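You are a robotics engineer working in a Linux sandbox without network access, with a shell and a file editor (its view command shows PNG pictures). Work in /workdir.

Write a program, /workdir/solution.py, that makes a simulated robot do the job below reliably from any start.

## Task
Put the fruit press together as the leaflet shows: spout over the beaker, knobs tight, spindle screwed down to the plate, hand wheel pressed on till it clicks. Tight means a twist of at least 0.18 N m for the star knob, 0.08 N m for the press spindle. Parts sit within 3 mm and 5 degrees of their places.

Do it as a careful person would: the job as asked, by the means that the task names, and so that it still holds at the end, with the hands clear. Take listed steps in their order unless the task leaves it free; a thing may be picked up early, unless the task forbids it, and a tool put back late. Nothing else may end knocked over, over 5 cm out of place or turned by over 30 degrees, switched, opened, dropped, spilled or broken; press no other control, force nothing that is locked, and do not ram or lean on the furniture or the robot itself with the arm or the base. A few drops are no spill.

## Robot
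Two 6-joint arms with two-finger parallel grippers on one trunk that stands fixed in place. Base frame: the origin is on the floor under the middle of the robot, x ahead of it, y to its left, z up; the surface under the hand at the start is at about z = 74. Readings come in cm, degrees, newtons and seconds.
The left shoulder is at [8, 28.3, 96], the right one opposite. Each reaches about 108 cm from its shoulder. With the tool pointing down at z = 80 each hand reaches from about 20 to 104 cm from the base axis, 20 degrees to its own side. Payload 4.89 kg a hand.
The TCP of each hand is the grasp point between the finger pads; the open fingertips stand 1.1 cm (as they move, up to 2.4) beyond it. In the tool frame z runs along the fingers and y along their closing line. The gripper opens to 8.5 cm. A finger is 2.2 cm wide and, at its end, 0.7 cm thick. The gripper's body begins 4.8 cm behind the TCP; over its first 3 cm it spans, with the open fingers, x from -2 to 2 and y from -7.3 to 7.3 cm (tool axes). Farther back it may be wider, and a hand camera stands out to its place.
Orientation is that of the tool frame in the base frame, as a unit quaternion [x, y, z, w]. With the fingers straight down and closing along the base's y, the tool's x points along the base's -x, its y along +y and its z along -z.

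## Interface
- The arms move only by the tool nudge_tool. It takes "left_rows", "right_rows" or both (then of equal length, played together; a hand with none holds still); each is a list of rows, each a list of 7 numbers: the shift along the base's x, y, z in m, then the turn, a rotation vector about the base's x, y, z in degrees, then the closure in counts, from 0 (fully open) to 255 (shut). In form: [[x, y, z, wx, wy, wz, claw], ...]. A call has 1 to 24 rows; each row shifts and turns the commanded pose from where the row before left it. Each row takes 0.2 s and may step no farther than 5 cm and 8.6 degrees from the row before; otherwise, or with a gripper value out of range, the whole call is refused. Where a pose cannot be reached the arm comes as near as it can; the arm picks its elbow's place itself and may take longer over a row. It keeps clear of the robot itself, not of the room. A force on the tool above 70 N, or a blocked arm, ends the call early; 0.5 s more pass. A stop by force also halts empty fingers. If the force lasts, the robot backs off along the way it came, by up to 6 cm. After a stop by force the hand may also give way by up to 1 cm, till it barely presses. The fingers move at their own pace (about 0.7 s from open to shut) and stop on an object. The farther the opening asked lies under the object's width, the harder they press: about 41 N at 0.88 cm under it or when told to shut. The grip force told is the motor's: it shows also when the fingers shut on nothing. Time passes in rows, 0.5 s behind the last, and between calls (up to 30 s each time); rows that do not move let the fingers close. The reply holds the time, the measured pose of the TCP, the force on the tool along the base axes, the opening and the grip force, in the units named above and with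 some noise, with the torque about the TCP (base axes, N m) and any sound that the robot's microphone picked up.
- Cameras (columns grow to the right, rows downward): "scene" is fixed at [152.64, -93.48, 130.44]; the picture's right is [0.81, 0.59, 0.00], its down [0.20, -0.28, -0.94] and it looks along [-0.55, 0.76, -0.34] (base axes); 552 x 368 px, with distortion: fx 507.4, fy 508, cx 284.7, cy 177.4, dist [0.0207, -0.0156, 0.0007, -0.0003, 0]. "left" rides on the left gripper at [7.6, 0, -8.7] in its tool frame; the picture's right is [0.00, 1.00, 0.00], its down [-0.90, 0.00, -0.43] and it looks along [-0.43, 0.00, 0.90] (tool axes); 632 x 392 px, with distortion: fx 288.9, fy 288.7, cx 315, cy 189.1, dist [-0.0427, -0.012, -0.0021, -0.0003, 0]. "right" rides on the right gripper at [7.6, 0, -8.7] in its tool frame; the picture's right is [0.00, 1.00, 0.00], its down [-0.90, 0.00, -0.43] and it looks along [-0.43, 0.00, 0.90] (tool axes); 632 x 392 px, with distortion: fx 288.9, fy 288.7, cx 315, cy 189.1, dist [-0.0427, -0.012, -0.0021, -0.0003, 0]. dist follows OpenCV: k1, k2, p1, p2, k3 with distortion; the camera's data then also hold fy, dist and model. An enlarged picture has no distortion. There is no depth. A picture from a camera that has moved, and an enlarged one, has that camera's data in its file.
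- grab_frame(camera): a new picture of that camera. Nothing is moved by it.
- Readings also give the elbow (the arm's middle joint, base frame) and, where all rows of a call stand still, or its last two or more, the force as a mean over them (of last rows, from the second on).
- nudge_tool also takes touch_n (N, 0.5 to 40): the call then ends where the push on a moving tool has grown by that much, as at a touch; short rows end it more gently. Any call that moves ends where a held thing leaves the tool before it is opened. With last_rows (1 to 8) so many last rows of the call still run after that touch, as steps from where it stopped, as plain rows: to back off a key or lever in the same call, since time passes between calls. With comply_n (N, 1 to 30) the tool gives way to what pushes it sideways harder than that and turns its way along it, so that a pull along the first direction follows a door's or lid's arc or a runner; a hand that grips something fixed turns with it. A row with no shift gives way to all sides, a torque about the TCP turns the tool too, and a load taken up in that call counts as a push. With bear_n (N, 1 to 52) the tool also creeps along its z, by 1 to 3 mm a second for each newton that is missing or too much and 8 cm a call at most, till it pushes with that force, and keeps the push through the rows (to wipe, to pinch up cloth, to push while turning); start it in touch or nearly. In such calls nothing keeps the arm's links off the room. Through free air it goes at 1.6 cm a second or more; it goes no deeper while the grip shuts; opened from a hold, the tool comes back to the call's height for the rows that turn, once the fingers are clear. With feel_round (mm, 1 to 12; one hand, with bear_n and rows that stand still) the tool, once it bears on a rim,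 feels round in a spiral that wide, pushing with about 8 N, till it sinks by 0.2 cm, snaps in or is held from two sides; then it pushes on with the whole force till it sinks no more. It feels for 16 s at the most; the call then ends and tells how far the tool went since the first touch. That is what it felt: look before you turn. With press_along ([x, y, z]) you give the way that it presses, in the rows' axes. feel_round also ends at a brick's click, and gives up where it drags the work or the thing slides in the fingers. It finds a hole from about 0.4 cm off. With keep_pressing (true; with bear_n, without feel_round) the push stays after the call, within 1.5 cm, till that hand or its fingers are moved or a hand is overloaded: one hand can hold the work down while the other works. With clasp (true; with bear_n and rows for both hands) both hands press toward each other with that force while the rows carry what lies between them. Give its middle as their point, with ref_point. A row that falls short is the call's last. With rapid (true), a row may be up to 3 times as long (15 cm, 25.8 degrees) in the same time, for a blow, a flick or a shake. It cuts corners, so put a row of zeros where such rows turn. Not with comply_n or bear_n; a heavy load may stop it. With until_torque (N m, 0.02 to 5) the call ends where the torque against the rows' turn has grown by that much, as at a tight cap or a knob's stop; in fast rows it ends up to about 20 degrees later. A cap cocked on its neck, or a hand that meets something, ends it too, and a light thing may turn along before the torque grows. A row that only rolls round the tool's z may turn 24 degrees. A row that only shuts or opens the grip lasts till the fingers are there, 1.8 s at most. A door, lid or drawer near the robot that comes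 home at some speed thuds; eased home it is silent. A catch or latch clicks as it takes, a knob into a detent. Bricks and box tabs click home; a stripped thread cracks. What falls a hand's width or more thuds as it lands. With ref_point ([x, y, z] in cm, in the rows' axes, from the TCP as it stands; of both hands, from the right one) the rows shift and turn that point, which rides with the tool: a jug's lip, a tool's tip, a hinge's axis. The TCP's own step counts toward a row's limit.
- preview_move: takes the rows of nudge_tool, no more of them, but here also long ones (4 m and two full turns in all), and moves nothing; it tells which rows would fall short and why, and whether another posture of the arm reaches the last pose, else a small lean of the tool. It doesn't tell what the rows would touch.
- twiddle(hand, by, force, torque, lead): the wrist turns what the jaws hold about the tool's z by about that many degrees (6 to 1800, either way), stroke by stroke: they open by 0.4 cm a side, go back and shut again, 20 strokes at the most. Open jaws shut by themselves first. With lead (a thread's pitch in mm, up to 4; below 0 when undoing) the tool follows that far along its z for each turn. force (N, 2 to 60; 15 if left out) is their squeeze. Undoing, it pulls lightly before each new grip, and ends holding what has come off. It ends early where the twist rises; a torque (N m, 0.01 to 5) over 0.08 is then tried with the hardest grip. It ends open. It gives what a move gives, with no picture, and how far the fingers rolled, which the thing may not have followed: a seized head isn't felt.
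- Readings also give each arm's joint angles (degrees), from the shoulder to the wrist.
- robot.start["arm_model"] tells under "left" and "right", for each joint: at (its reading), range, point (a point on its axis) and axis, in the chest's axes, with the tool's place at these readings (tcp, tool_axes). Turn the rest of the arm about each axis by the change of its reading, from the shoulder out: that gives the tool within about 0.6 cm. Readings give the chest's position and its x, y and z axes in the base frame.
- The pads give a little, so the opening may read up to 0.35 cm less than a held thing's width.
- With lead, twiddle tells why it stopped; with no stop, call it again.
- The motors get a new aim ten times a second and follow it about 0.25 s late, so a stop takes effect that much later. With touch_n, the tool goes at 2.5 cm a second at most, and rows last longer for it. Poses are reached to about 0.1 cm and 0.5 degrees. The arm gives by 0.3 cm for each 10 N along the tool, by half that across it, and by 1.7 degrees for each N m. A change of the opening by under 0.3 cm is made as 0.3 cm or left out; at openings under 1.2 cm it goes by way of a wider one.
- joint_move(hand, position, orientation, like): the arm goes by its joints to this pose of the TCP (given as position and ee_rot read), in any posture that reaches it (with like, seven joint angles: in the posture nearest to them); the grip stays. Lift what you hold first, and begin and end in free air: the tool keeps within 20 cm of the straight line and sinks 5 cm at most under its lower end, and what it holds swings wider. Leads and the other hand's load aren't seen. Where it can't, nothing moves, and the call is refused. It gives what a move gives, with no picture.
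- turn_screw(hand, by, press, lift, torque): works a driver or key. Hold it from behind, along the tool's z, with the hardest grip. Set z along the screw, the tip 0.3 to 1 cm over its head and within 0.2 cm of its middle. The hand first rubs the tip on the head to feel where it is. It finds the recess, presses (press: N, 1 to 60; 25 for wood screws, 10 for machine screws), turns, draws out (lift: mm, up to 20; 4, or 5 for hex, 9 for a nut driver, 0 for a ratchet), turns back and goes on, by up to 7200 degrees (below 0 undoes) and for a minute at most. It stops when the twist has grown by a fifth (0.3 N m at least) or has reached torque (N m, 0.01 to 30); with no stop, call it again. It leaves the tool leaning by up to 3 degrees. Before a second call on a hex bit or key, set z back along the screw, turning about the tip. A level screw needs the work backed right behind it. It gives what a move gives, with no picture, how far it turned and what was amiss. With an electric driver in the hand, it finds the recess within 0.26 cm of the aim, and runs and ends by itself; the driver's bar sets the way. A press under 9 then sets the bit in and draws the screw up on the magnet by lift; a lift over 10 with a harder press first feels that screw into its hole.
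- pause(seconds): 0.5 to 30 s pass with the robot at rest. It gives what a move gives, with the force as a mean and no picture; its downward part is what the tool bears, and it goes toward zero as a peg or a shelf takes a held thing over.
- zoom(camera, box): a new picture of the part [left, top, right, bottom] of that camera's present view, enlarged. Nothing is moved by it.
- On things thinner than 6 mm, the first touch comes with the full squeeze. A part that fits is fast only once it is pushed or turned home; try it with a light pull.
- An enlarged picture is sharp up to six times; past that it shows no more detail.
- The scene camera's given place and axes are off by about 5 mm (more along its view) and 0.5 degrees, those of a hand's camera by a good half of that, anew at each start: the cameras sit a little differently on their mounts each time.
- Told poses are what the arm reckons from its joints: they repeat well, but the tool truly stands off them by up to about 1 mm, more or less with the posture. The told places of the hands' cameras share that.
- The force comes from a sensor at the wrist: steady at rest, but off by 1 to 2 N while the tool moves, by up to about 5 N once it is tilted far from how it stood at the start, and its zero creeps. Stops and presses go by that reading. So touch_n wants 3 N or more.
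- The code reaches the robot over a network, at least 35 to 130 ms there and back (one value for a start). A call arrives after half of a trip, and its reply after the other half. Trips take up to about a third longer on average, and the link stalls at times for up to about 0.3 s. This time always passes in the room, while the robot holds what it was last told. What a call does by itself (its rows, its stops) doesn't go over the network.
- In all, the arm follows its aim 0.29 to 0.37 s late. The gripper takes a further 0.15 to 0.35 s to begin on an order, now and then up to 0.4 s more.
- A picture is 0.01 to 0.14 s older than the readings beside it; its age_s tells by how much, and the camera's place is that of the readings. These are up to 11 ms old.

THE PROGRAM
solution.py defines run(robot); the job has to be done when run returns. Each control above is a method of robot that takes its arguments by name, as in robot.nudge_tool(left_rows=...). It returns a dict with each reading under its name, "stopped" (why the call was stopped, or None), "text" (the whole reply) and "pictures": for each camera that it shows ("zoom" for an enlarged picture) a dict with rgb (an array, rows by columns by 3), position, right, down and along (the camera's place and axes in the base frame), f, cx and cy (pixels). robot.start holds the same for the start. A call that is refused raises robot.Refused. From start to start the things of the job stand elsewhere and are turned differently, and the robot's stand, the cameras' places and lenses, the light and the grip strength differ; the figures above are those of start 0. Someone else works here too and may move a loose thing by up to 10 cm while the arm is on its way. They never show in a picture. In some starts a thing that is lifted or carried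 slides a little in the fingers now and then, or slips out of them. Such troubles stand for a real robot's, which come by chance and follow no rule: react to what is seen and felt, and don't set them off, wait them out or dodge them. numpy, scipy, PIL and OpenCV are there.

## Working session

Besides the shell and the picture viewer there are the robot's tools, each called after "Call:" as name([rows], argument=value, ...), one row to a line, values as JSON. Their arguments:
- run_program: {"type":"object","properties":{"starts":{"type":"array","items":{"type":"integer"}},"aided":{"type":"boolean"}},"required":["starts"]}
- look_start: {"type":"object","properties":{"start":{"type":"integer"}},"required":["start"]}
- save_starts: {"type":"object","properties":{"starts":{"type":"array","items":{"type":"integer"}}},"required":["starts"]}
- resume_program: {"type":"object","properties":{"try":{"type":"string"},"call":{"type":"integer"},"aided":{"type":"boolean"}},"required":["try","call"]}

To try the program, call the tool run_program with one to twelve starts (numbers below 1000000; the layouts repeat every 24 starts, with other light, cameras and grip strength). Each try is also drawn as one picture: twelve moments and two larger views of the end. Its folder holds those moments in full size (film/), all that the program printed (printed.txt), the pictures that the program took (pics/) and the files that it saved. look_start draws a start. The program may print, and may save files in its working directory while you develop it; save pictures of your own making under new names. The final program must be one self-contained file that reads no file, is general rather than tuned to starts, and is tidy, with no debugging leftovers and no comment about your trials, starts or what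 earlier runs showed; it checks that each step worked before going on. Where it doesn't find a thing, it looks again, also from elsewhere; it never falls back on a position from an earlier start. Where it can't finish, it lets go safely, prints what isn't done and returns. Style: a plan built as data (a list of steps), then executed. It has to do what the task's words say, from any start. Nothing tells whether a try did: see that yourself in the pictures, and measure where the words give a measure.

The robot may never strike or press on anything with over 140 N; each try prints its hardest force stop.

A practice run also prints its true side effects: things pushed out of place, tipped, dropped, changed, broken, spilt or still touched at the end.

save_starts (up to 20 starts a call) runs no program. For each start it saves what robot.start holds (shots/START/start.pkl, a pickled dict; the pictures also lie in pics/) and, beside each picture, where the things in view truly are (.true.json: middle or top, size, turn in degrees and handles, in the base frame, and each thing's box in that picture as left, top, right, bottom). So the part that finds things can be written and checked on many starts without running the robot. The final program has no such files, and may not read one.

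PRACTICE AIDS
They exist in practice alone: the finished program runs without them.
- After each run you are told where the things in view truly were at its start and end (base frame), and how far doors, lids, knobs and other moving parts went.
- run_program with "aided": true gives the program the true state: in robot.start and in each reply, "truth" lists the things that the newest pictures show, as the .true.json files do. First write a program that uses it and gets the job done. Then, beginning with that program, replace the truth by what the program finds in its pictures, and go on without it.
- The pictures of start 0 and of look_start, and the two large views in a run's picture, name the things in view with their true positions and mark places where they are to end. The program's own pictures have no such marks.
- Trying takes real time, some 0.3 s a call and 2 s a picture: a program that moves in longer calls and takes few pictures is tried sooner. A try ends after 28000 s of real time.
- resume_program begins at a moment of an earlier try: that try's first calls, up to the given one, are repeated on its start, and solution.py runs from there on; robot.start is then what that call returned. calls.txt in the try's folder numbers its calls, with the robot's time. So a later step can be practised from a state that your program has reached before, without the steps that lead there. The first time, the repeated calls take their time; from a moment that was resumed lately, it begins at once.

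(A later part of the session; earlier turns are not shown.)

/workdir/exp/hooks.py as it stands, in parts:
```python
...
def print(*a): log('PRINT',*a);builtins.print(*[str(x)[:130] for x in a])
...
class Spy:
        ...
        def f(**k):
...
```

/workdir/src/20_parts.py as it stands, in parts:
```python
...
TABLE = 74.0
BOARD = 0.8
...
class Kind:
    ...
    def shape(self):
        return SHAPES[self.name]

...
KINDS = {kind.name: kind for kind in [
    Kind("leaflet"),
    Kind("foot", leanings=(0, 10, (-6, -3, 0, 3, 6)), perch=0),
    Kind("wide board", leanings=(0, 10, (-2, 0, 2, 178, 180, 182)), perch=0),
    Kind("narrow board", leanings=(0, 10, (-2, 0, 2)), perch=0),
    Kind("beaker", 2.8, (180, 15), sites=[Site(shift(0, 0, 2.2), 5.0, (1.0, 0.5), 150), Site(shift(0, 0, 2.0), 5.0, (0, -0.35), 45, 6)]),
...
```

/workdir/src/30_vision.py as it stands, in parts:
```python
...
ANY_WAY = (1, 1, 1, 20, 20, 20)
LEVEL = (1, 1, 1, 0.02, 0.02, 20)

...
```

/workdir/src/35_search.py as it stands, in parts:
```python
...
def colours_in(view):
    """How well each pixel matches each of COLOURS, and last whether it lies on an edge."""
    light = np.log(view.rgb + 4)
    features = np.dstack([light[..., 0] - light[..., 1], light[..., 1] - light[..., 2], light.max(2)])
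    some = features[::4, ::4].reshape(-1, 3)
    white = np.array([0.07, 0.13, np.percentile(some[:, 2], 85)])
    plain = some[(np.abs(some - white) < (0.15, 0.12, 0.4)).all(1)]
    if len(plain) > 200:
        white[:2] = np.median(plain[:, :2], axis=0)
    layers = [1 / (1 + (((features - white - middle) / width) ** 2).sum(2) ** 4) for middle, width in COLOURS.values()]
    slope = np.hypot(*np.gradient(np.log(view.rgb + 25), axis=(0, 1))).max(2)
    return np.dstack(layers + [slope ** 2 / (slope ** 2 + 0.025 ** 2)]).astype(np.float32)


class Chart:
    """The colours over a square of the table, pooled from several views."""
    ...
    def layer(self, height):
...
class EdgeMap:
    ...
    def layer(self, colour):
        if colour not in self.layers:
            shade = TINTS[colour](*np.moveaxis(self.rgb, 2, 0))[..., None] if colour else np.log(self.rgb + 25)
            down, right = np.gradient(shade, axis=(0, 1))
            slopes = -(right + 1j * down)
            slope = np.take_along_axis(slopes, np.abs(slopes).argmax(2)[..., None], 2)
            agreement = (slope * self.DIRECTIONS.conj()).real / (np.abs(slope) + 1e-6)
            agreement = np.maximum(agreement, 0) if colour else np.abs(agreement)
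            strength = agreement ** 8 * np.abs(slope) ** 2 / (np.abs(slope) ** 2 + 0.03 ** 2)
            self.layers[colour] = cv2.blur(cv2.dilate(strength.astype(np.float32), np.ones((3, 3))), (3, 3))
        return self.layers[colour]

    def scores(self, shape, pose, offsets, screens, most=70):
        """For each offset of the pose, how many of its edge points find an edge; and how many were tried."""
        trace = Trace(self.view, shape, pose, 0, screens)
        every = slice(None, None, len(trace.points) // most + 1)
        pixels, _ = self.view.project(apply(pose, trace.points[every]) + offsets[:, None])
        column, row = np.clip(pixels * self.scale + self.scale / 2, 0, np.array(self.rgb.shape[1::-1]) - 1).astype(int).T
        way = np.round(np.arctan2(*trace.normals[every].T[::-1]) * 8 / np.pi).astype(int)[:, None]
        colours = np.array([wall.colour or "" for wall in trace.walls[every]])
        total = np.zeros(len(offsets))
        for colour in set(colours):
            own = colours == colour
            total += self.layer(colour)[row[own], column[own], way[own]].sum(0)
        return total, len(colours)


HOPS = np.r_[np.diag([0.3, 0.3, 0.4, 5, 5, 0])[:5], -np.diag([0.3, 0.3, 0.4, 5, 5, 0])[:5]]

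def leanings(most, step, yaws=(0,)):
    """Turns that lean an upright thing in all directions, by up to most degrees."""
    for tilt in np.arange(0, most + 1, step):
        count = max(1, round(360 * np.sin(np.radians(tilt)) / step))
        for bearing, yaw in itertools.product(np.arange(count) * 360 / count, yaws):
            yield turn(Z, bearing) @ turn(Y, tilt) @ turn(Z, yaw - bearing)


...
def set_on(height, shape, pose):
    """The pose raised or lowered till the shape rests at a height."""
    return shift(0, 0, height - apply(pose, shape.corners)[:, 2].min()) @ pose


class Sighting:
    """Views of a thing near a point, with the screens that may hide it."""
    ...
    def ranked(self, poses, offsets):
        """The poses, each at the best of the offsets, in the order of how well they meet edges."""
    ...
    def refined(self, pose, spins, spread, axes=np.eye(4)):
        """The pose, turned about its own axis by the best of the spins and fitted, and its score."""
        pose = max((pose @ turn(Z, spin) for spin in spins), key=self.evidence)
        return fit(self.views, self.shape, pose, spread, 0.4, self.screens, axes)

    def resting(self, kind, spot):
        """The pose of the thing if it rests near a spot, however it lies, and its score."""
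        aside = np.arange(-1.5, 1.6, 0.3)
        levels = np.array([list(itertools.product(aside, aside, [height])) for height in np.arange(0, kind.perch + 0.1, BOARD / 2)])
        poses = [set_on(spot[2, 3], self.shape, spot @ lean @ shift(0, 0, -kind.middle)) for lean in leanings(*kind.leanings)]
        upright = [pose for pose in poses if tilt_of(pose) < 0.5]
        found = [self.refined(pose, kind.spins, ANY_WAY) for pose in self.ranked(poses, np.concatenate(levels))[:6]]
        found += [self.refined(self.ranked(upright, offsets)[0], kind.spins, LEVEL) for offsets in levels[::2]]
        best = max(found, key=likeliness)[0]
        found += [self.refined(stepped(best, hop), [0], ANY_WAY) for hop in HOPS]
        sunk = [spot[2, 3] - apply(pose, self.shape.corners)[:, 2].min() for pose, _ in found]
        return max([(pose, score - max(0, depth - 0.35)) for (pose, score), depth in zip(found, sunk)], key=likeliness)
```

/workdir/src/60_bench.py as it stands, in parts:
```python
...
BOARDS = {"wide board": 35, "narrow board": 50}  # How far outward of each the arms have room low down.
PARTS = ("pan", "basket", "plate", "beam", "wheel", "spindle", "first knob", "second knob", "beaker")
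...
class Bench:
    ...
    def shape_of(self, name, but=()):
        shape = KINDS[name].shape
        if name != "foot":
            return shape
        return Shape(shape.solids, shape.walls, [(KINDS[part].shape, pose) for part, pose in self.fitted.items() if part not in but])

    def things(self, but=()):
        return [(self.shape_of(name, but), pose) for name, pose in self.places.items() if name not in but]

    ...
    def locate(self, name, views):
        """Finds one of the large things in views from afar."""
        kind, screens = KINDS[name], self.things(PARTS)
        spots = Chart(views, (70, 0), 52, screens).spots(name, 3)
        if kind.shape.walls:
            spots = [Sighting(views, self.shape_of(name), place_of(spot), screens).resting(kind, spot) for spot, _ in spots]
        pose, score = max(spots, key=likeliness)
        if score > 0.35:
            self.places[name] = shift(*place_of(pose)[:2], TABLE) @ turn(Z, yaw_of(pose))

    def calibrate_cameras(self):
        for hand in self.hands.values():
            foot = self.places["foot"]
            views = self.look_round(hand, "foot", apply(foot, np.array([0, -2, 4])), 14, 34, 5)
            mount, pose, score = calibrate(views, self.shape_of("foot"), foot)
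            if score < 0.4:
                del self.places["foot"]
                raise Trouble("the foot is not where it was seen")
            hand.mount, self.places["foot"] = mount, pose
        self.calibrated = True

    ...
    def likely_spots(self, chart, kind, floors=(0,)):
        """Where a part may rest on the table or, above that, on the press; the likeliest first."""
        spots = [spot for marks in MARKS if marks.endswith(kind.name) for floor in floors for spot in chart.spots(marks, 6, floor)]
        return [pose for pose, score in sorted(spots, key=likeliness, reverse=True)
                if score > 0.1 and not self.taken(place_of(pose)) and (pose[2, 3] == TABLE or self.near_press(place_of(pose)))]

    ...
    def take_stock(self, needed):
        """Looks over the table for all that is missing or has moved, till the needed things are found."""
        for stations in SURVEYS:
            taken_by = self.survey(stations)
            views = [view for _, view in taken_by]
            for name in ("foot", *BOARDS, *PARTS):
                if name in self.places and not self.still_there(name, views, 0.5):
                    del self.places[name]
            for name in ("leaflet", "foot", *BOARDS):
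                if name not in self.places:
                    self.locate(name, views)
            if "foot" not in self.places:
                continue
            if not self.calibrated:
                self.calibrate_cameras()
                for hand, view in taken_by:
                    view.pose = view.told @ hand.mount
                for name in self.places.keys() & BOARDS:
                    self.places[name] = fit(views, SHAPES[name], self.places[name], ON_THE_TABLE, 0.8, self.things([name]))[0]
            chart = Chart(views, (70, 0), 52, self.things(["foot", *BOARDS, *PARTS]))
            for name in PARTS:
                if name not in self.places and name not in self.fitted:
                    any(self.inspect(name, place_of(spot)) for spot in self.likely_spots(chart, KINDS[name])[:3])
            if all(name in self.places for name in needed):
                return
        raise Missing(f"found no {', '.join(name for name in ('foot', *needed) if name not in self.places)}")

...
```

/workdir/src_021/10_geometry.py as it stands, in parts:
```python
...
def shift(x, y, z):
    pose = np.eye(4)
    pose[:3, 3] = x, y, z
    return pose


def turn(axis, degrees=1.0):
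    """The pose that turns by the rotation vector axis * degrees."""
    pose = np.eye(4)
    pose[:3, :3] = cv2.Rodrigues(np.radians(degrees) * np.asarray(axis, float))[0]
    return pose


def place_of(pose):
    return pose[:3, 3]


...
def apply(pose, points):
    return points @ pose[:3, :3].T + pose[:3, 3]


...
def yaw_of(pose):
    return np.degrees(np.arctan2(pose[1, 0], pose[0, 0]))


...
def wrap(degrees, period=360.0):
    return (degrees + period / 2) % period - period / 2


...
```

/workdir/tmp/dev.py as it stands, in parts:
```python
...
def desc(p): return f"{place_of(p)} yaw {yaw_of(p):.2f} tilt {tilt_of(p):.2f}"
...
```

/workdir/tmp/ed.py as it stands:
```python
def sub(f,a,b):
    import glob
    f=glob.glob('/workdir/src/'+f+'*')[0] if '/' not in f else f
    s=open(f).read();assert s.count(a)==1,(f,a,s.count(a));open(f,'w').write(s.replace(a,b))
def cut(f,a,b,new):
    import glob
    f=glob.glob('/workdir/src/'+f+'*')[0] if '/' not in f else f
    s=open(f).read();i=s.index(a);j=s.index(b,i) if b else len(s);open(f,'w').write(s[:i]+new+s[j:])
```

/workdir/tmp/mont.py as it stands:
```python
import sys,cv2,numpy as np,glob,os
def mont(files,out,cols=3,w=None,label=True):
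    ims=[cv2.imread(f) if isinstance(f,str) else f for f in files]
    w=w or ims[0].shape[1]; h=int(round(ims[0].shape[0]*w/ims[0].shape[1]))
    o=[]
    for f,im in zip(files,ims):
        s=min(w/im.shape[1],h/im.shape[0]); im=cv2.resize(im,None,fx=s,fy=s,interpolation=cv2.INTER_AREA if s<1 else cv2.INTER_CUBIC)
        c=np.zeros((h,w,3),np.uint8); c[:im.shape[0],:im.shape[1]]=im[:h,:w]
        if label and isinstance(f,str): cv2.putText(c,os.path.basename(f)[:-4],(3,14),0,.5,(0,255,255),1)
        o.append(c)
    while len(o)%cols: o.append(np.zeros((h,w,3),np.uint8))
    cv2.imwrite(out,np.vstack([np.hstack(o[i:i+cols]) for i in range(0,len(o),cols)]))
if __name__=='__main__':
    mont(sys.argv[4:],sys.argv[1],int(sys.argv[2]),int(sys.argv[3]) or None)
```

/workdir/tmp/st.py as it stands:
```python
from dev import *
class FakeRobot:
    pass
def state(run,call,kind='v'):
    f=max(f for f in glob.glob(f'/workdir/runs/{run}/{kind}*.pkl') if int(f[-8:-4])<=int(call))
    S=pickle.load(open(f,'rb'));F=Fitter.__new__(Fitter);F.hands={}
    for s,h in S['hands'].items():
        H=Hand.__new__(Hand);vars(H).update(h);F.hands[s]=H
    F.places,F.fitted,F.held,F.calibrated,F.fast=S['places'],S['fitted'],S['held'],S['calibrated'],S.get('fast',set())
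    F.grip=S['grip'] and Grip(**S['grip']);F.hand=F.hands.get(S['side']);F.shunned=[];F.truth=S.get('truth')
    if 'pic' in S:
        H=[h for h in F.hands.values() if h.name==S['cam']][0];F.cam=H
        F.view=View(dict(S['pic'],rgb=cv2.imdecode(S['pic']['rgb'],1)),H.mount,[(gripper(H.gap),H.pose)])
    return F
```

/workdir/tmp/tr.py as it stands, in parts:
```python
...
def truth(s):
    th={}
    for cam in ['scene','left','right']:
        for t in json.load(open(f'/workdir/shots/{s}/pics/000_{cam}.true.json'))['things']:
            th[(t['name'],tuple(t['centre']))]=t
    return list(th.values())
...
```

Call:
run_program(starts=[0,2,4,9,10,11,13,17,19,20,21,23], aided=true)

```text
start 0: the simulator could not run this start; take another

start 2: the simulator could not run this start; take another

start 4: the program did not end by itself; ended at 31 s after 26 calls; force stops 0; side effects: none; picture: runs/022_start4/film.png
truly, at the start (base frame, cm): fruit press foot middle [73.0, 1.0, 82.2], turned 90.0 degrees; juice beaker middle [85.9, 35.7, 76.5], turned -95.0 degrees; juice pan middle [67.1, -19.9, 76.1], turned 84.0 degrees; press basket middle [82.7, -27.1, 78.3], turned -176.0 degrees; pressing plate middle [68.5, 20.5, 76.4], turned 90.0 degrees; cross beam middle [60.2, 26.0, 76.3], turned 90.0 degrees; star knob middle [79.8, 14.0, 75.4], turned -12.0 degrees; star knob middle [91.3, 29.3, 75.7], turned -91.0 degrees; press spindle middle [79.2, 23.6, 76.0], turned 159.0 degrees; hand wheel middle [68.5, 31.8, 76.2], turned 90.0 degrees; fruit press leaflet middle [43.8, 2.8, 87.3], turned 94.0 degrees; press basket board middle [73.4, -20.6, 74.4], turned 84.0 degrees; press beam board middle [73.0, 26.0, 75.6],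 turned 90.0 degrees; kitchen scale tare button middle [59.4, 69.5, 91.9], slid to -0.0 (shut 0.0, open 0.2); tub of oat flakes middle [39.0, 73.0, 96.0], turned -90.0 degrees
truly, at the end (base frame, cm): fruit press foot middle [73.0, 1.0, 82.2], turned 90.0 degrees; juice beaker middle [85.9, 35.7, 76.5], turned -95.0 degrees; juice pan middle [67.1, -19.9, 76.1], turned 84.0 degrees; press basket middle [82.7, -27.1, 78.3], turned -176.0 degrees; pressing plate middle [68.5, 20.5, 76.4], turned 90.0 degrees; cross beam middle [60.2, 26.0, 76.3], turned 90.0 degrees; star knob middle [79.8, 14.0, 75.4], turned -12.0 degrees; star knob middle [91.3, 29.3, 75.7], turned -91.0 degrees; press spindle middle [79.2, 23.6, 76.0], turned 159.0 degrees; hand wheel middle [68.5, 31.8, 76.2], turned 90.0 degrees
truly, parts that move: kitchen scale tare button slides from 0 (shut) to 2 (open) mm: -0 at the start, -0 to -0 on the way, -0 at the end

start 9: the program ran to its end; ended at 1095 s after 605 calls; force stops 0; side effects: none; picture: runs/022_start9/film.png
truly, at the start (base frame, cm): fruit press foot middle [59.2, -0.8, 82.2], turned -82.0 degrees; juice beaker middle [33.6, -26.4, 75.7], turned 2.0 degrees; juice pan middle [68.5, 22.9, 76.1], turned 113.0 degrees; press basket middle [50.5, 24.4, 78.3], turned -94.0 degrees; pressing plate middle [66.5, -20.5, 76.4], turned -90.0 degrees; cross beam middle [74.8, -26.0, 76.3], turned -90.0 degrees; star knob middle [57.3, -16.6, 75.8], turned 32.0 degrees; star knob middle [57.5, -33.2, 75.8], turned -90.0 degrees; press spindle middle [58.0, -26.0, 78.9], turned -90.0 degrees; hand wheel middle [66.5, -31.8, 76.2], turned -90.0 degrees; press beam board middle [62.0, -26.0, 75.6],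 turned -90.0 degrees; press basket board middle [62.4, 20.6, 74.4], turned -91.0 degrees; kitchen scale tare button middle [75.6, -69.5, 91.9], slid to -0.0 (shut 0.0, open 0.2); kitchen scale middle [67.0, -75.0, 90.9], turned 90.0 degrees
truly, at the end (base frame, cm): fruit press foot middle [59.2, -0.8, 82.2], turned -82.0 degrees; juice beaker middle [52.6, -1.8, 76.9], turned -24.0 degrees; juice pan middle [60.9, -0.6, 79.6], turned -82.0 degrees; press basket middle [62.5, -0.3, 82.9], turned -11.0 degrees; pressing plate middle [62.5, -0.3, 85.6], turned -95.0 degrees; cross beam middle [62.4, -0.5, 88.7], turned -82.0 degrees; star knob middle [61.2, 8.0, 90.4], turned -30.0 degrees; star knob middle [63.6, -8.8, 90.4], turned -74.0 degrees; press spindle middle [62.4, -0.5, 91.3], turned -94.0 degrees; hand wheel middle [62.4, -0.5, 95.7], turned -86.0 degrees; press beam board middle [62.0, -26.0, 75.6], turned -90.0 degrees; press basket board middle [62.4, 20.6, 74.4], turned -91.0 degrees
truly, parts that move: kitchen scale tare button slides from 0 (shut) to 2 (open) mm: -0 at the start, -0 to -0 on the way, -0 at the end
The fruit press is put together.

start 10: the simulator could not run this start; take another

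start 11: the simulator could not run this start; take another

start 13: the simulator could not run this start; take another

start 17: the simulator could not run this start; take another

start 19: the program did not end by itself; ended at 40 s after 29 calls; force stops 0; side effects: none; picture: runs/022_start19/film.png
truly, at the start (base frame, cm): fruit press foot middle [67.0, 4.0, 82.2], turned -90.0 degrees; juice beaker middle [50.9, -28.2, 76.2], turned 150.0 degrees; juice pan middle [72.9, 27.7, 76.1], turned 154.0 degrees; press basket middle [53.6, 25.0, 78.3], turned -44.0 degrees; pressing plate middle [72.2, -16.4, 76.4], turned -90.0 degrees; cross beam middle [81.2, -28.5, 76.1], turned -88.0 degrees; star knob middle [61.3, -14.8, 75.8], turned -179.0 degrees; star knob middle [63.5, -31.2, 75.8], turned 146.0 degrees; press spindle middle [60.3, -21.9, 76.0], turned 45.0 degrees; hand wheel middle [72.2, -27.7, 76.2], turned -90.0 degrees; press beam board middle [67.7, -21.8, 75.6], turned -90.0 degrees; press basket board middle [67.0, 25.5, 74.4], turned -90.0 degrees; kitchen scale tare button middle [80.6, -64.5, 91.9], slid to -0.0 (shut 0.0, open 0.2)
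truly, at the end (base frame, cm): fruit press foot middle [67.0, 4.0, 82.2], turned -90.0 degrees; juice beaker middle [50.9, -28.2, 76.2], turned 150.0 degrees; juice pan middle [72.9, 27.7, 76.1], turned 154.0 degrees; press basket middle [53.6, 25.0, 78.3], turned -44.0 degrees; pressing plate middle [72.2, -16.4, 76.4], turned -90.0 degrees; cross beam middle [81.2, -28.5, 76.1], turned -88.0 degrees; star knob middle [61.3, -14.8, 75.8], turned -179.0 degrees; star knob middle [63.5, -31.2, 75.8], turned 146.0 degrees; press spindle middle [60.3, -21.9, 76.0], turned 45.0 degrees; hand wheel middle [72.2, -27.7, 76.2], turned -90.0 degrees
truly, parts that move: kitchen scale tare button slides from 0 (shut) to 2 (open) mm: -0 at the start, -0 to -0 on the way, -0 at the end

start 20: the simulator could not run this start; take another

start 21: the program did not end by itself; ended at 34 s after 26 calls; force stops 0; side effects: none; picture: runs/022_start21/film.png
truly, at the start (base frame, cm): fruit press foot middle [74.7, 0.2, 82.2], turned -88.0 degrees; juice beaker middle [101.9, 28.3, 75.7], turned 85.0 degrees; juice pan middle [69.5, -23.8, 76.1], turned -160.0 degrees; press basket middle [87.6, -29.2, 78.2], turned 127.0 degrees; pressing plate middle [73.5, 20.5, 76.4], turned 90.0 degrees; cross beam middle [65.2, 26.0, 76.3], turned 90.0 degrees; star knob middle [82.5, 18.8, 75.8], turned 90.0 degrees; star knob middle [91.1, 29.5, 75.8], turned 109.0 degrees; press spindle middle [85.0, 27.7, 76.0], turned -124.0 degrees; hand wheel middle [73.7, 37.4, 76.1], turned -129.0 degrees; press basket board middle [77.3, -21.0, 74.4], turned 91.0 degrees; press beam board middle [78.0, 26.0, 75.6], turned 90.0 degrees; kitchen scale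 tare button middle [64.4, 69.5, 91.9], slid to -0.0 (shut 0.0, open 0.2); fruit press leaflet middle [48.3, 4.3, 87.3], turned 92.0 degrees; kitchen scale middle [73.0, 75.0, 90.9], turned -90.0 degrees; tub of oat flakes middle [44.0, 73.0, 96.0], turned -90.0 degrees
truly, at the end (base frame, cm): fruit press foot middle [74.7, 0.2, 82.2], turned -88.0 degrees; juice beaker middle [101.9, 28.3, 75.7], turned 85.0 degrees; juice pan middle [69.5, -23.8, 76.1], turned -160.0 degrees; press basket middle [87.6, -29.2, 78.2], turned 127.0 degrees; pressing plate middle [73.5, 20.5, 76.4], turned 90.0 degrees; cross beam middle [65.2, 26.0, 76.3], turned 90.0 degrees; star knob middle [82.5, 18.8, 75.8], turned 90.0 degrees; star knob middle [91.1, 29.5, 75.8], turned 109.0 degrees; press spindle middle [85.0, 27.7, 76.0], turned -124.0 degrees; hand wheel middle [73.7, 37.4, 76.1], turned -129.0 degrees
truly, parts that move: kitchen scale tare button slides from 0 (shut) to 2 (open) mm: -0 at the start, -0 to -0 on the way, -0 at the end

start 23: the simulator could not run this start; take another
```

```bash
cd /workdir; ls runs | grep 022; for s in 4 19 21; do tail -3 runs/022_start$s/log.txt | cut -c1-200; cat runs/022_start$s/printed.txt | tail -5; done; free -g; grep "=====\|END" runs/022_start9/log.txt; cd tmp; cat > mem.py <<'E'
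from st import *
import resource
def mem(): return resource.getrusage(resource.RUSAGE_SELF).ru_maxrss//1024
run='022_start4'
cs=[int(f[-8:-4]) for f in sorted(glob.glob(f'../runs/{run}/v*.pkl'))][:8]
views=[state(run,c).view for c in cs];F=state(run,cs[-1]);print([v.size for v in views],mem())
for name in ("leaflet", "foot", *BOARDS):
    t0=time.time();F.locate(name,views);print(name,desc(F.places[name]),mem(),time.time()-t0)
chart=Chart(views,(70,0),52,F.things(["foot", *BOARDS, *PARTS]))
for n in PARTS: F.likely_spots(chart,KINDS[n])
print(mem(),len(chart.layers))
E
python mem.py
```

```text
022_start0
022_start10
022_start11
022_start13
022_start17
022_start19
022_start2
022_start20
022_start21
022_start23
022_start4
022_start9
[19 24s]   . r 1  [ 67.98 -10.79 124.51] g 8.51 0 F [ 0.3  0.  -0.2] M [0.   0.08 0.01] q 25.0 107.9
[23 30s]   . r 24  [ 68.03 -35.25 124.43] g 8.51 0 F [-0.4 -0.7 -0.2] M [ 0.07 -0.03  0.03] q 53.1 -99.3
[24 31s]   . r 1  [ 68.04 -35.24 124.43] g 8.51 0 F [-0.3 -0.6 -0.6] M [ 0.06 -0.02  0.02] q 53.1 -99.2
[26 39s]   . r 24  [ 67.99 -35.26 124.42] g 8.52 0 F [ 0.5  0.9 -0.4] M [-0.09  0.1   0.  ] q 53.6 -99.7
[27 40s]   . r 1  [ 67.98 -35.24 124.43] g 8.52 0 F [ 0.5  0.7 -0.2] M [-0.06  0.1   0.01] q 53.6 -99.6
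[29 40s]   settle foot sc 0.44 [70.49  4.18 73.57] y-92.1 t0.1 ERR [ 0.19  0.29 -0.43] truetilt 0 dyaw -2.1
[19 27s]   . r 1  [ 68.01 -10.74 124.45] g 8.52 0 F [-0.3  1.  -0.7] M [-0.15 -0.06  0.02] q 24.9 108.3
[23 33s]   . r 24  [ 68.01 -35.28 124.43] g 8.52 0 F [0.1 1.1 0.4] M [-0.17  0.03 -0.02] q 53.8 -99.4
[24 34s]   . r 1  [ 68.   -35.26 124.43] g 8.52 0 F [0.1 0.9 0.1] M [-0.15  0.03 -0.01] q 53.8 -99.3
               total        used        free      shared  buff/cache   available
Mem:               3           0           3           0           0           3
Swap:              0           0           0
[3 1s] ===== find the parts real 3 cpu 1
[121 249s] ===== fit the beaker real 952 cpu 150
[145 284s] ===== fit the pan real 1009 cpu 152
[173 338s] ===== fit the basket real 1095 cpu 157
[197 378s] ===== fit the plate real 1164 cpu 160
[223 420s] ===== fit the beam real 1235 cpu 163
[247 458s] ===== fit the first knob real 1302 cpu 166
[273 497s] ===== screw the first knob tight real 1370 cpu 169
[353 647s] ===== fit the second knob real 1666 cpu 171
[382 694s] ===== screw the second knob tight real 1741 cpu 174
[467 847s] ===== fit the spindle real 2087 cpu 176
[494 893s] ===== screw the spindle tight real 2150 cpu 179
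[567 1031s] ===== fit the wheel real 2412 cpu 181
[594 1074s] ===== press the wheel on till it clicks real 2472 cpu 184
[603 1090s] ===== take the hands clear real 2495 cpu 184
[605 1095s] END real 2498 cpu 184
[array([632, 389]), array([632, 389]), array([632, 389]), array([632, 389]), array([632, 389]), array([632, 389]), array([632, 389]), array([632, 389])] 118
leaflet [42.8  2.8 74. ] yaw 92.00 tilt 0.00 249 2.155120849609375
foot [69.308  0.606 74.   ] yaw 96.74 tilt 0.00 561 18.02532720565796
wide board [73.562 25.465 74.   ] yaw 89.88 tilt 0.00 561 13.062223672866821Traceback (most recent call last):
  File "/workdir/tmp/mem.py", line 8, in <module>
    t0=time.time();F.locate(name,views);print(name,desc(F.places[name]),mem(),time.time()-t0)
                                                        ~~~~~~~~^^^^^^
KeyError: 'narrow board'
```

```bash
cd /workdir/tmp; dmesg 2>/dev/null | grep -i "oom\|killed" | tail -3; python - <<'E'
from ed import *
sub('35','''    return np.dstack(layers + [slope ** 2 / (slope ** 2 + 0.025 ** 2)]).astype(np.float32)''','''    return np.dstack([layer.astype(np.float16) for layer in (*layers, slope ** 2 / (slope ** 2 + 0.025 ** 2))])''')
cut('35','''            slope = np.take_along_axis''','''        return self.layers[colour]''','''            slope = np.take_along_axis(slopes, np.abs(slopes).argmax(2)[..., None], 2)[..., 0]
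            way, strength = slope / (np.abs(slope) + 1e-6), 255 * np.abs(slope) ** 2 / (np.abs(slope) ** 2 + 0.03 ** 2)
            maps = []
            for direction in self.DIRECTIONS:
                agreement = (way * direction.conj()).real
                edges = strength * (np.maximum(agreement, 0) if colour else np.abs(agreement)) ** 8
                maps.append(cv2.blur(cv2.dilate(edges.astype(np.uint8), np.ones((3, 3))), (3, 3)))
            self.layers[colour] = np.dstack(maps)
''')
sub('35','return total, len(colours)','return total / 255, len(colours)')
sub('35','''    def resting(self, kind, spot):''','''    def standing(self, kind, spot):
        """The pose of the thing if it stands upright near a spot, and its score."""
        poses = self.ranked([spot @ lean for lean in leanings(0, *kind.leanings[1:])], ASIDE)
        return max([self.refined(pose, kind.spins, LEVEL) for pose in poses[:2]], key=likeliness)

    def resting(self, kind, spot):''')
cut('35','        aside = np.arange(-1.5','        best = max(found','''        heights = np.arange(0, kind.perch + 0.1, BOARD / 2)
        poses = [set_on(spot[2, 3], self.shape, spot @ lean @ shift(0, 0, -kind.middle)) for lean in leanings(*kind.leanings)]
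        poses = self.ranked(poses, np.concatenate([ASIDE + height * Z for height in heights]))
        found = [self.refined(pose, kind.spins, ANY_WAY) for pose in poses[:6]]
        found += [self.standing(kind, shift(0, 0, height) @ spot) for height in heights[::2]]
''')
sub('35','''HOPS = np.r_[np.diag([0.3, 0.3, 0.4, 5, 5, 0])[:5], -np.diag([0.3, 0.3, 0.4, 5, 5, 0])[:5]]''','''ASIDE = 0.3 * np.array(list(itertools.product(range(-5, 6), range(-5, 6), [0])))
HOPS = [sign * hop for hop in np.eye(5, 6) * (0.3, 0.3, 0.4, 5, 5, 0) for sign in (1, -1)]''')
sub('30','LEVEL = (1, 1, 1, 0.02, 0.02, 20)','LEVEL = (1, 1, 0.05, 0.02, 0.02, 20)')
cut('60','        if kind.shape.walls:','    def calibrate_cameras','''        if kind.shape.walls:
            sighting = Sighting(views, self.shape_of(name), place_of(spots[0][0]), screens)
            fits = [sighting.standing(kind, spot) for spot, _ in spots]
            spots = [(pose, np.sqrt(by_edges * by_colour)) for (pose, by_edges), (_, by_colour) in zip(fits, spots)]
        pose, score = max(spots, key=likeliness)
        if score > 0.25:
            self.places[name] = shift(*place_of(pose)[:2], TABLE) @ turn(Z, yaw_of(pose))

''')
cut('60','''            for name in ("leaflet", "foot", *BOARDS):''','''            chart = Chart(views, (70, 0), 52, self.things(["foot"''','''            for name in [name for name in ("leaflet", "foot") if name not in self.places]:
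                self.locate(name, views)
            if "foot" not in self.places:
                continue
            if not self.calibrated:
                self.calibrate_cameras()
                for hand, view in taken_by:
                    view.pose = view.told @ hand.mount
            for name in ["leaflet", *(name for name in BOARDS if name not in self.places)]:
                self.locate(name, views)
''')
sub('60','kind, screens = KINDS[name], self.things(PARTS)','kind, screens = KINDS[name], self.things([name, *PARTS])')
for n in ['(-6, -3, 0, 3, 6)), perch=0)','178, 180, 182)), perch=0)','(-2, 0, 2)), perch=0)']: sub('20',n,n.replace(', perch=0',''))
E
python mem.py; cat > loc.py <<'E'
from st import *
import dev
from multiprocessing import Pool
MID={'foot':(0,-3.3,8.2),'wide board':(0,0,1.6),'narrow board':(0,0,.4),'leaflet':(0,0,13.3)}
SC=[]
def mx(*a,**k):
    r=max(*a,**k)
    if k.get('key') is likeliness: SC[:]=sorted([round(float(s),2) for _,s in a[0]])[::-1]
    return r
dev.max=mx
def one(run):
    cs=[int(f[-8:-4]) for f in sorted(glob.glob(f'../runs/{run}/v*.pkl'))]
    if len(cs)<22: return run
    S=[state(run,c) for c in cs[:8]];views=[s.view for s in S];F=S[-1];G=state(run,cs[21]);o=run
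    for name in ("leaflet", "foot",None,'leaflet', *BOARDS):
        if not name:
            for s in S: s.view.pose=s.view.told@G.hands[s.cam.side].mount
            continue
        F.locate(name,views);t=G.truth[name][0]
        if name in F.places: p=F.places[name];o+=f" | {name[:4]} {(apply(p,np.array(MID[name]))-t['centre'])[:2].round(1)} {wrap(yaw_of(p)-t['yaw'],180 if name[0]=='n' else 360):.0f} {SC[:2]}"
        else: o+=f' | {name} MISSING {SC}'
    return o
if __name__=='__main__':
    runs={}
    for d in sorted(glob.glob('../runs/01[45]_*')+glob.glob('../runs/02*')):
        if len(glob.glob(d+'/v*.pkl'))>22: runs[d.split('_')[1]]=os.path.basename(d)
    for r in Pool(2).map(one,runs.values()): print(r)
E
time python loc.py
```

```text
[array([632, 389]), array([632, 389]), array([632, 389]), array([632, 389]), array([632, 389]), array([632, 389]), array([632, 389]), array([632, 389])] 118
leaflet [42.8  2.8 74. ] yaw 92.00 tilt 0.00 220 2.4708824157714844
foot [69.453  0.71  74.   ] yaw 91.19 tilt 0.00 243 5.101526737213135
wide board [73.562 25.606 74.   ] yaw 89.79 tilt 0.00 243 4.960868835449219
narrow board [ 73.491 -21.126  74.   ] yaw 82.73 tilt 0.00 243 2.8860723972320557
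243 11
021_start0 | leaf [-0.5 -0.1] -2 [0.57, 0.35] | foot [0.4 0.2] 0 [0.5, 0.35] | leaf [-0.5 -0.5] 2 [0.69, 0.34] | wide [0.  0.2] 0 [0.73, 0.36] | narr [ 0.3 -0.1] -0 [0.62, 0.42]
015_start13 | leaf [-0.8 -0. ] -1 [0.64, 0.38] | foot [-0.3  0.4] -2 [0.46, 0.29] | leaf [-0.4 -0. ] -1 [0.68, 0.35] | wide [ 0.  -0.1] -0 [0.72, 0.34] | narr [0.1 0.2] -0 [0.62, 0.52]
015_start23 | leaf [-0.4 -0.6] 2 [0.66, 0.38] | foot [-0.1  0. ] 1 [0.55, 0.33] | leaf [-0.4 -0.2] 2 [0.69, 0.36] | wide [ 0.  -0.1] 0 [0.63, 0.42] | narr [-0.   0.1] 0 [0.57, 0.41]
022_start9 | leaf [ 1.  -0.2] -3 [0.56, 0.35] | foot [-0.4  0.1] 2 [0.48, 0.3] | leaf [0.6 0.6] 1 [0.66, 0.35] | wide [-0.2  0. ] 0 [0.76, 0.35] | narr [-0.1  0. ] -0 [0.62, 0.41]
021_start10 | leaf [-0.4 -0.6] -1 [0.65, 0.38] | foot [ 0.2 -0. ] -0 [0.64, 0.33] | leaf [-0.4 -0.6] -1 [0.65, 0.31] | wide [0.3 0.1] 0 [0.75, 0.38] | narr [ 0.1 -0.2] 0 [0.63, 0.38]
021_start14 | leaf [-0.6 -0.2] 2 [0.59, 0.36] | foot [ 0.2 -0. ] 1 [0.48, 0.32] | leaf [-0.6 -0.2] 2 [0.66, 0.31] | wide [-0.   0.2] 0 [0.75, 0.37] | narr [ 0.1 -0. ] -1 [0.59, 0.42]
021_start17 | leaf [-0.5  0.2] 0 [0.75, 0.39] | foot [ 0.1 -0.2] 1 [0.54, 0.3] | leaf [-0.5 -0.2] 0 [0.76, 0.32] | wide [0.2 0.1] -0 [0.75, 0.36] | narr [-0.2  0.2] 0 [0.61, 0.4]
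021_start2 | leaf [-1.1  0.5] -3 [0.55, 0.36] | foot [-0.4 -0.1] 2 [0.47, 0.32] | leaf [-0.7 -0.7] 1 [0.65, 0.34] | wide [ 0.1 -0.2] -0 [0.66, 0.35] | narr [-0.1 -0.1] 0 [0.6, 0.42]
021_start20 | leaf [-0.4 -0.1] -1 [0.61, 0.37] | foot [ 0.3 -0.1] -1 [0.54, 0.31] | leaf [-0.4 -0.5] -1 [0.61, 0.33] | wide [ 0.1 -0. ] 0 [0.74, 0.37] | narr [ 0.2 -0.2] -0 [0.61, 0.36]
021_start22 | leaf [-0.6 -0.4] 1 [0.62, 0.38] | foot [-0.  -0.1] -0 [0.58, 0.35] | leaf [-0.6 -0.8] 1 [0.67, 0.38] | wide [-0.1  0.3] -0 [0.67, 0.33] | narr [0.  0.1] -0 [0.64, 0.44]
021_start4 | leaf [-0.6 -0.8] 2 [0.54, 0.37] | foot [-0.3  0.3] 2 [0.46, 0.3] | leaf [-0.6 -0.4] 2 [0.64, 0.32] | wide [0.1 0.1] 0 [0.62, 0.35] | narr [0.2 0. ] -0 [0.59, 0.38]
real	1m51.613s
user	3m23.250s
sys	0m0.854s
```

```bash
cd /workdir && cat mk.sh && sh mk.sh && wc -l src/*.py solution.py && ls runs | tail -5
```

```text
cd /workdir && cat src/*.py exp/hooks.py > solution.py && (cd tmp && python -c "import sys;sys.path.insert(0,'..');import solution")
    14 src/00_head.py
   186 src/10_geometry.py
   176 src/20_parts.py
   173 src/30_vision.py
   218 src/35_search.py
    81 src/40_arm.py
   176 src/45_hand.py
   130 src/50_grips.py
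    67 src/55_winder.py
   249 src/60_bench.py
   424 src/70_job.py
  2004 solution.py
  3898 total
022_start20
022_start21
022_start23
022_start4
022_start9
```

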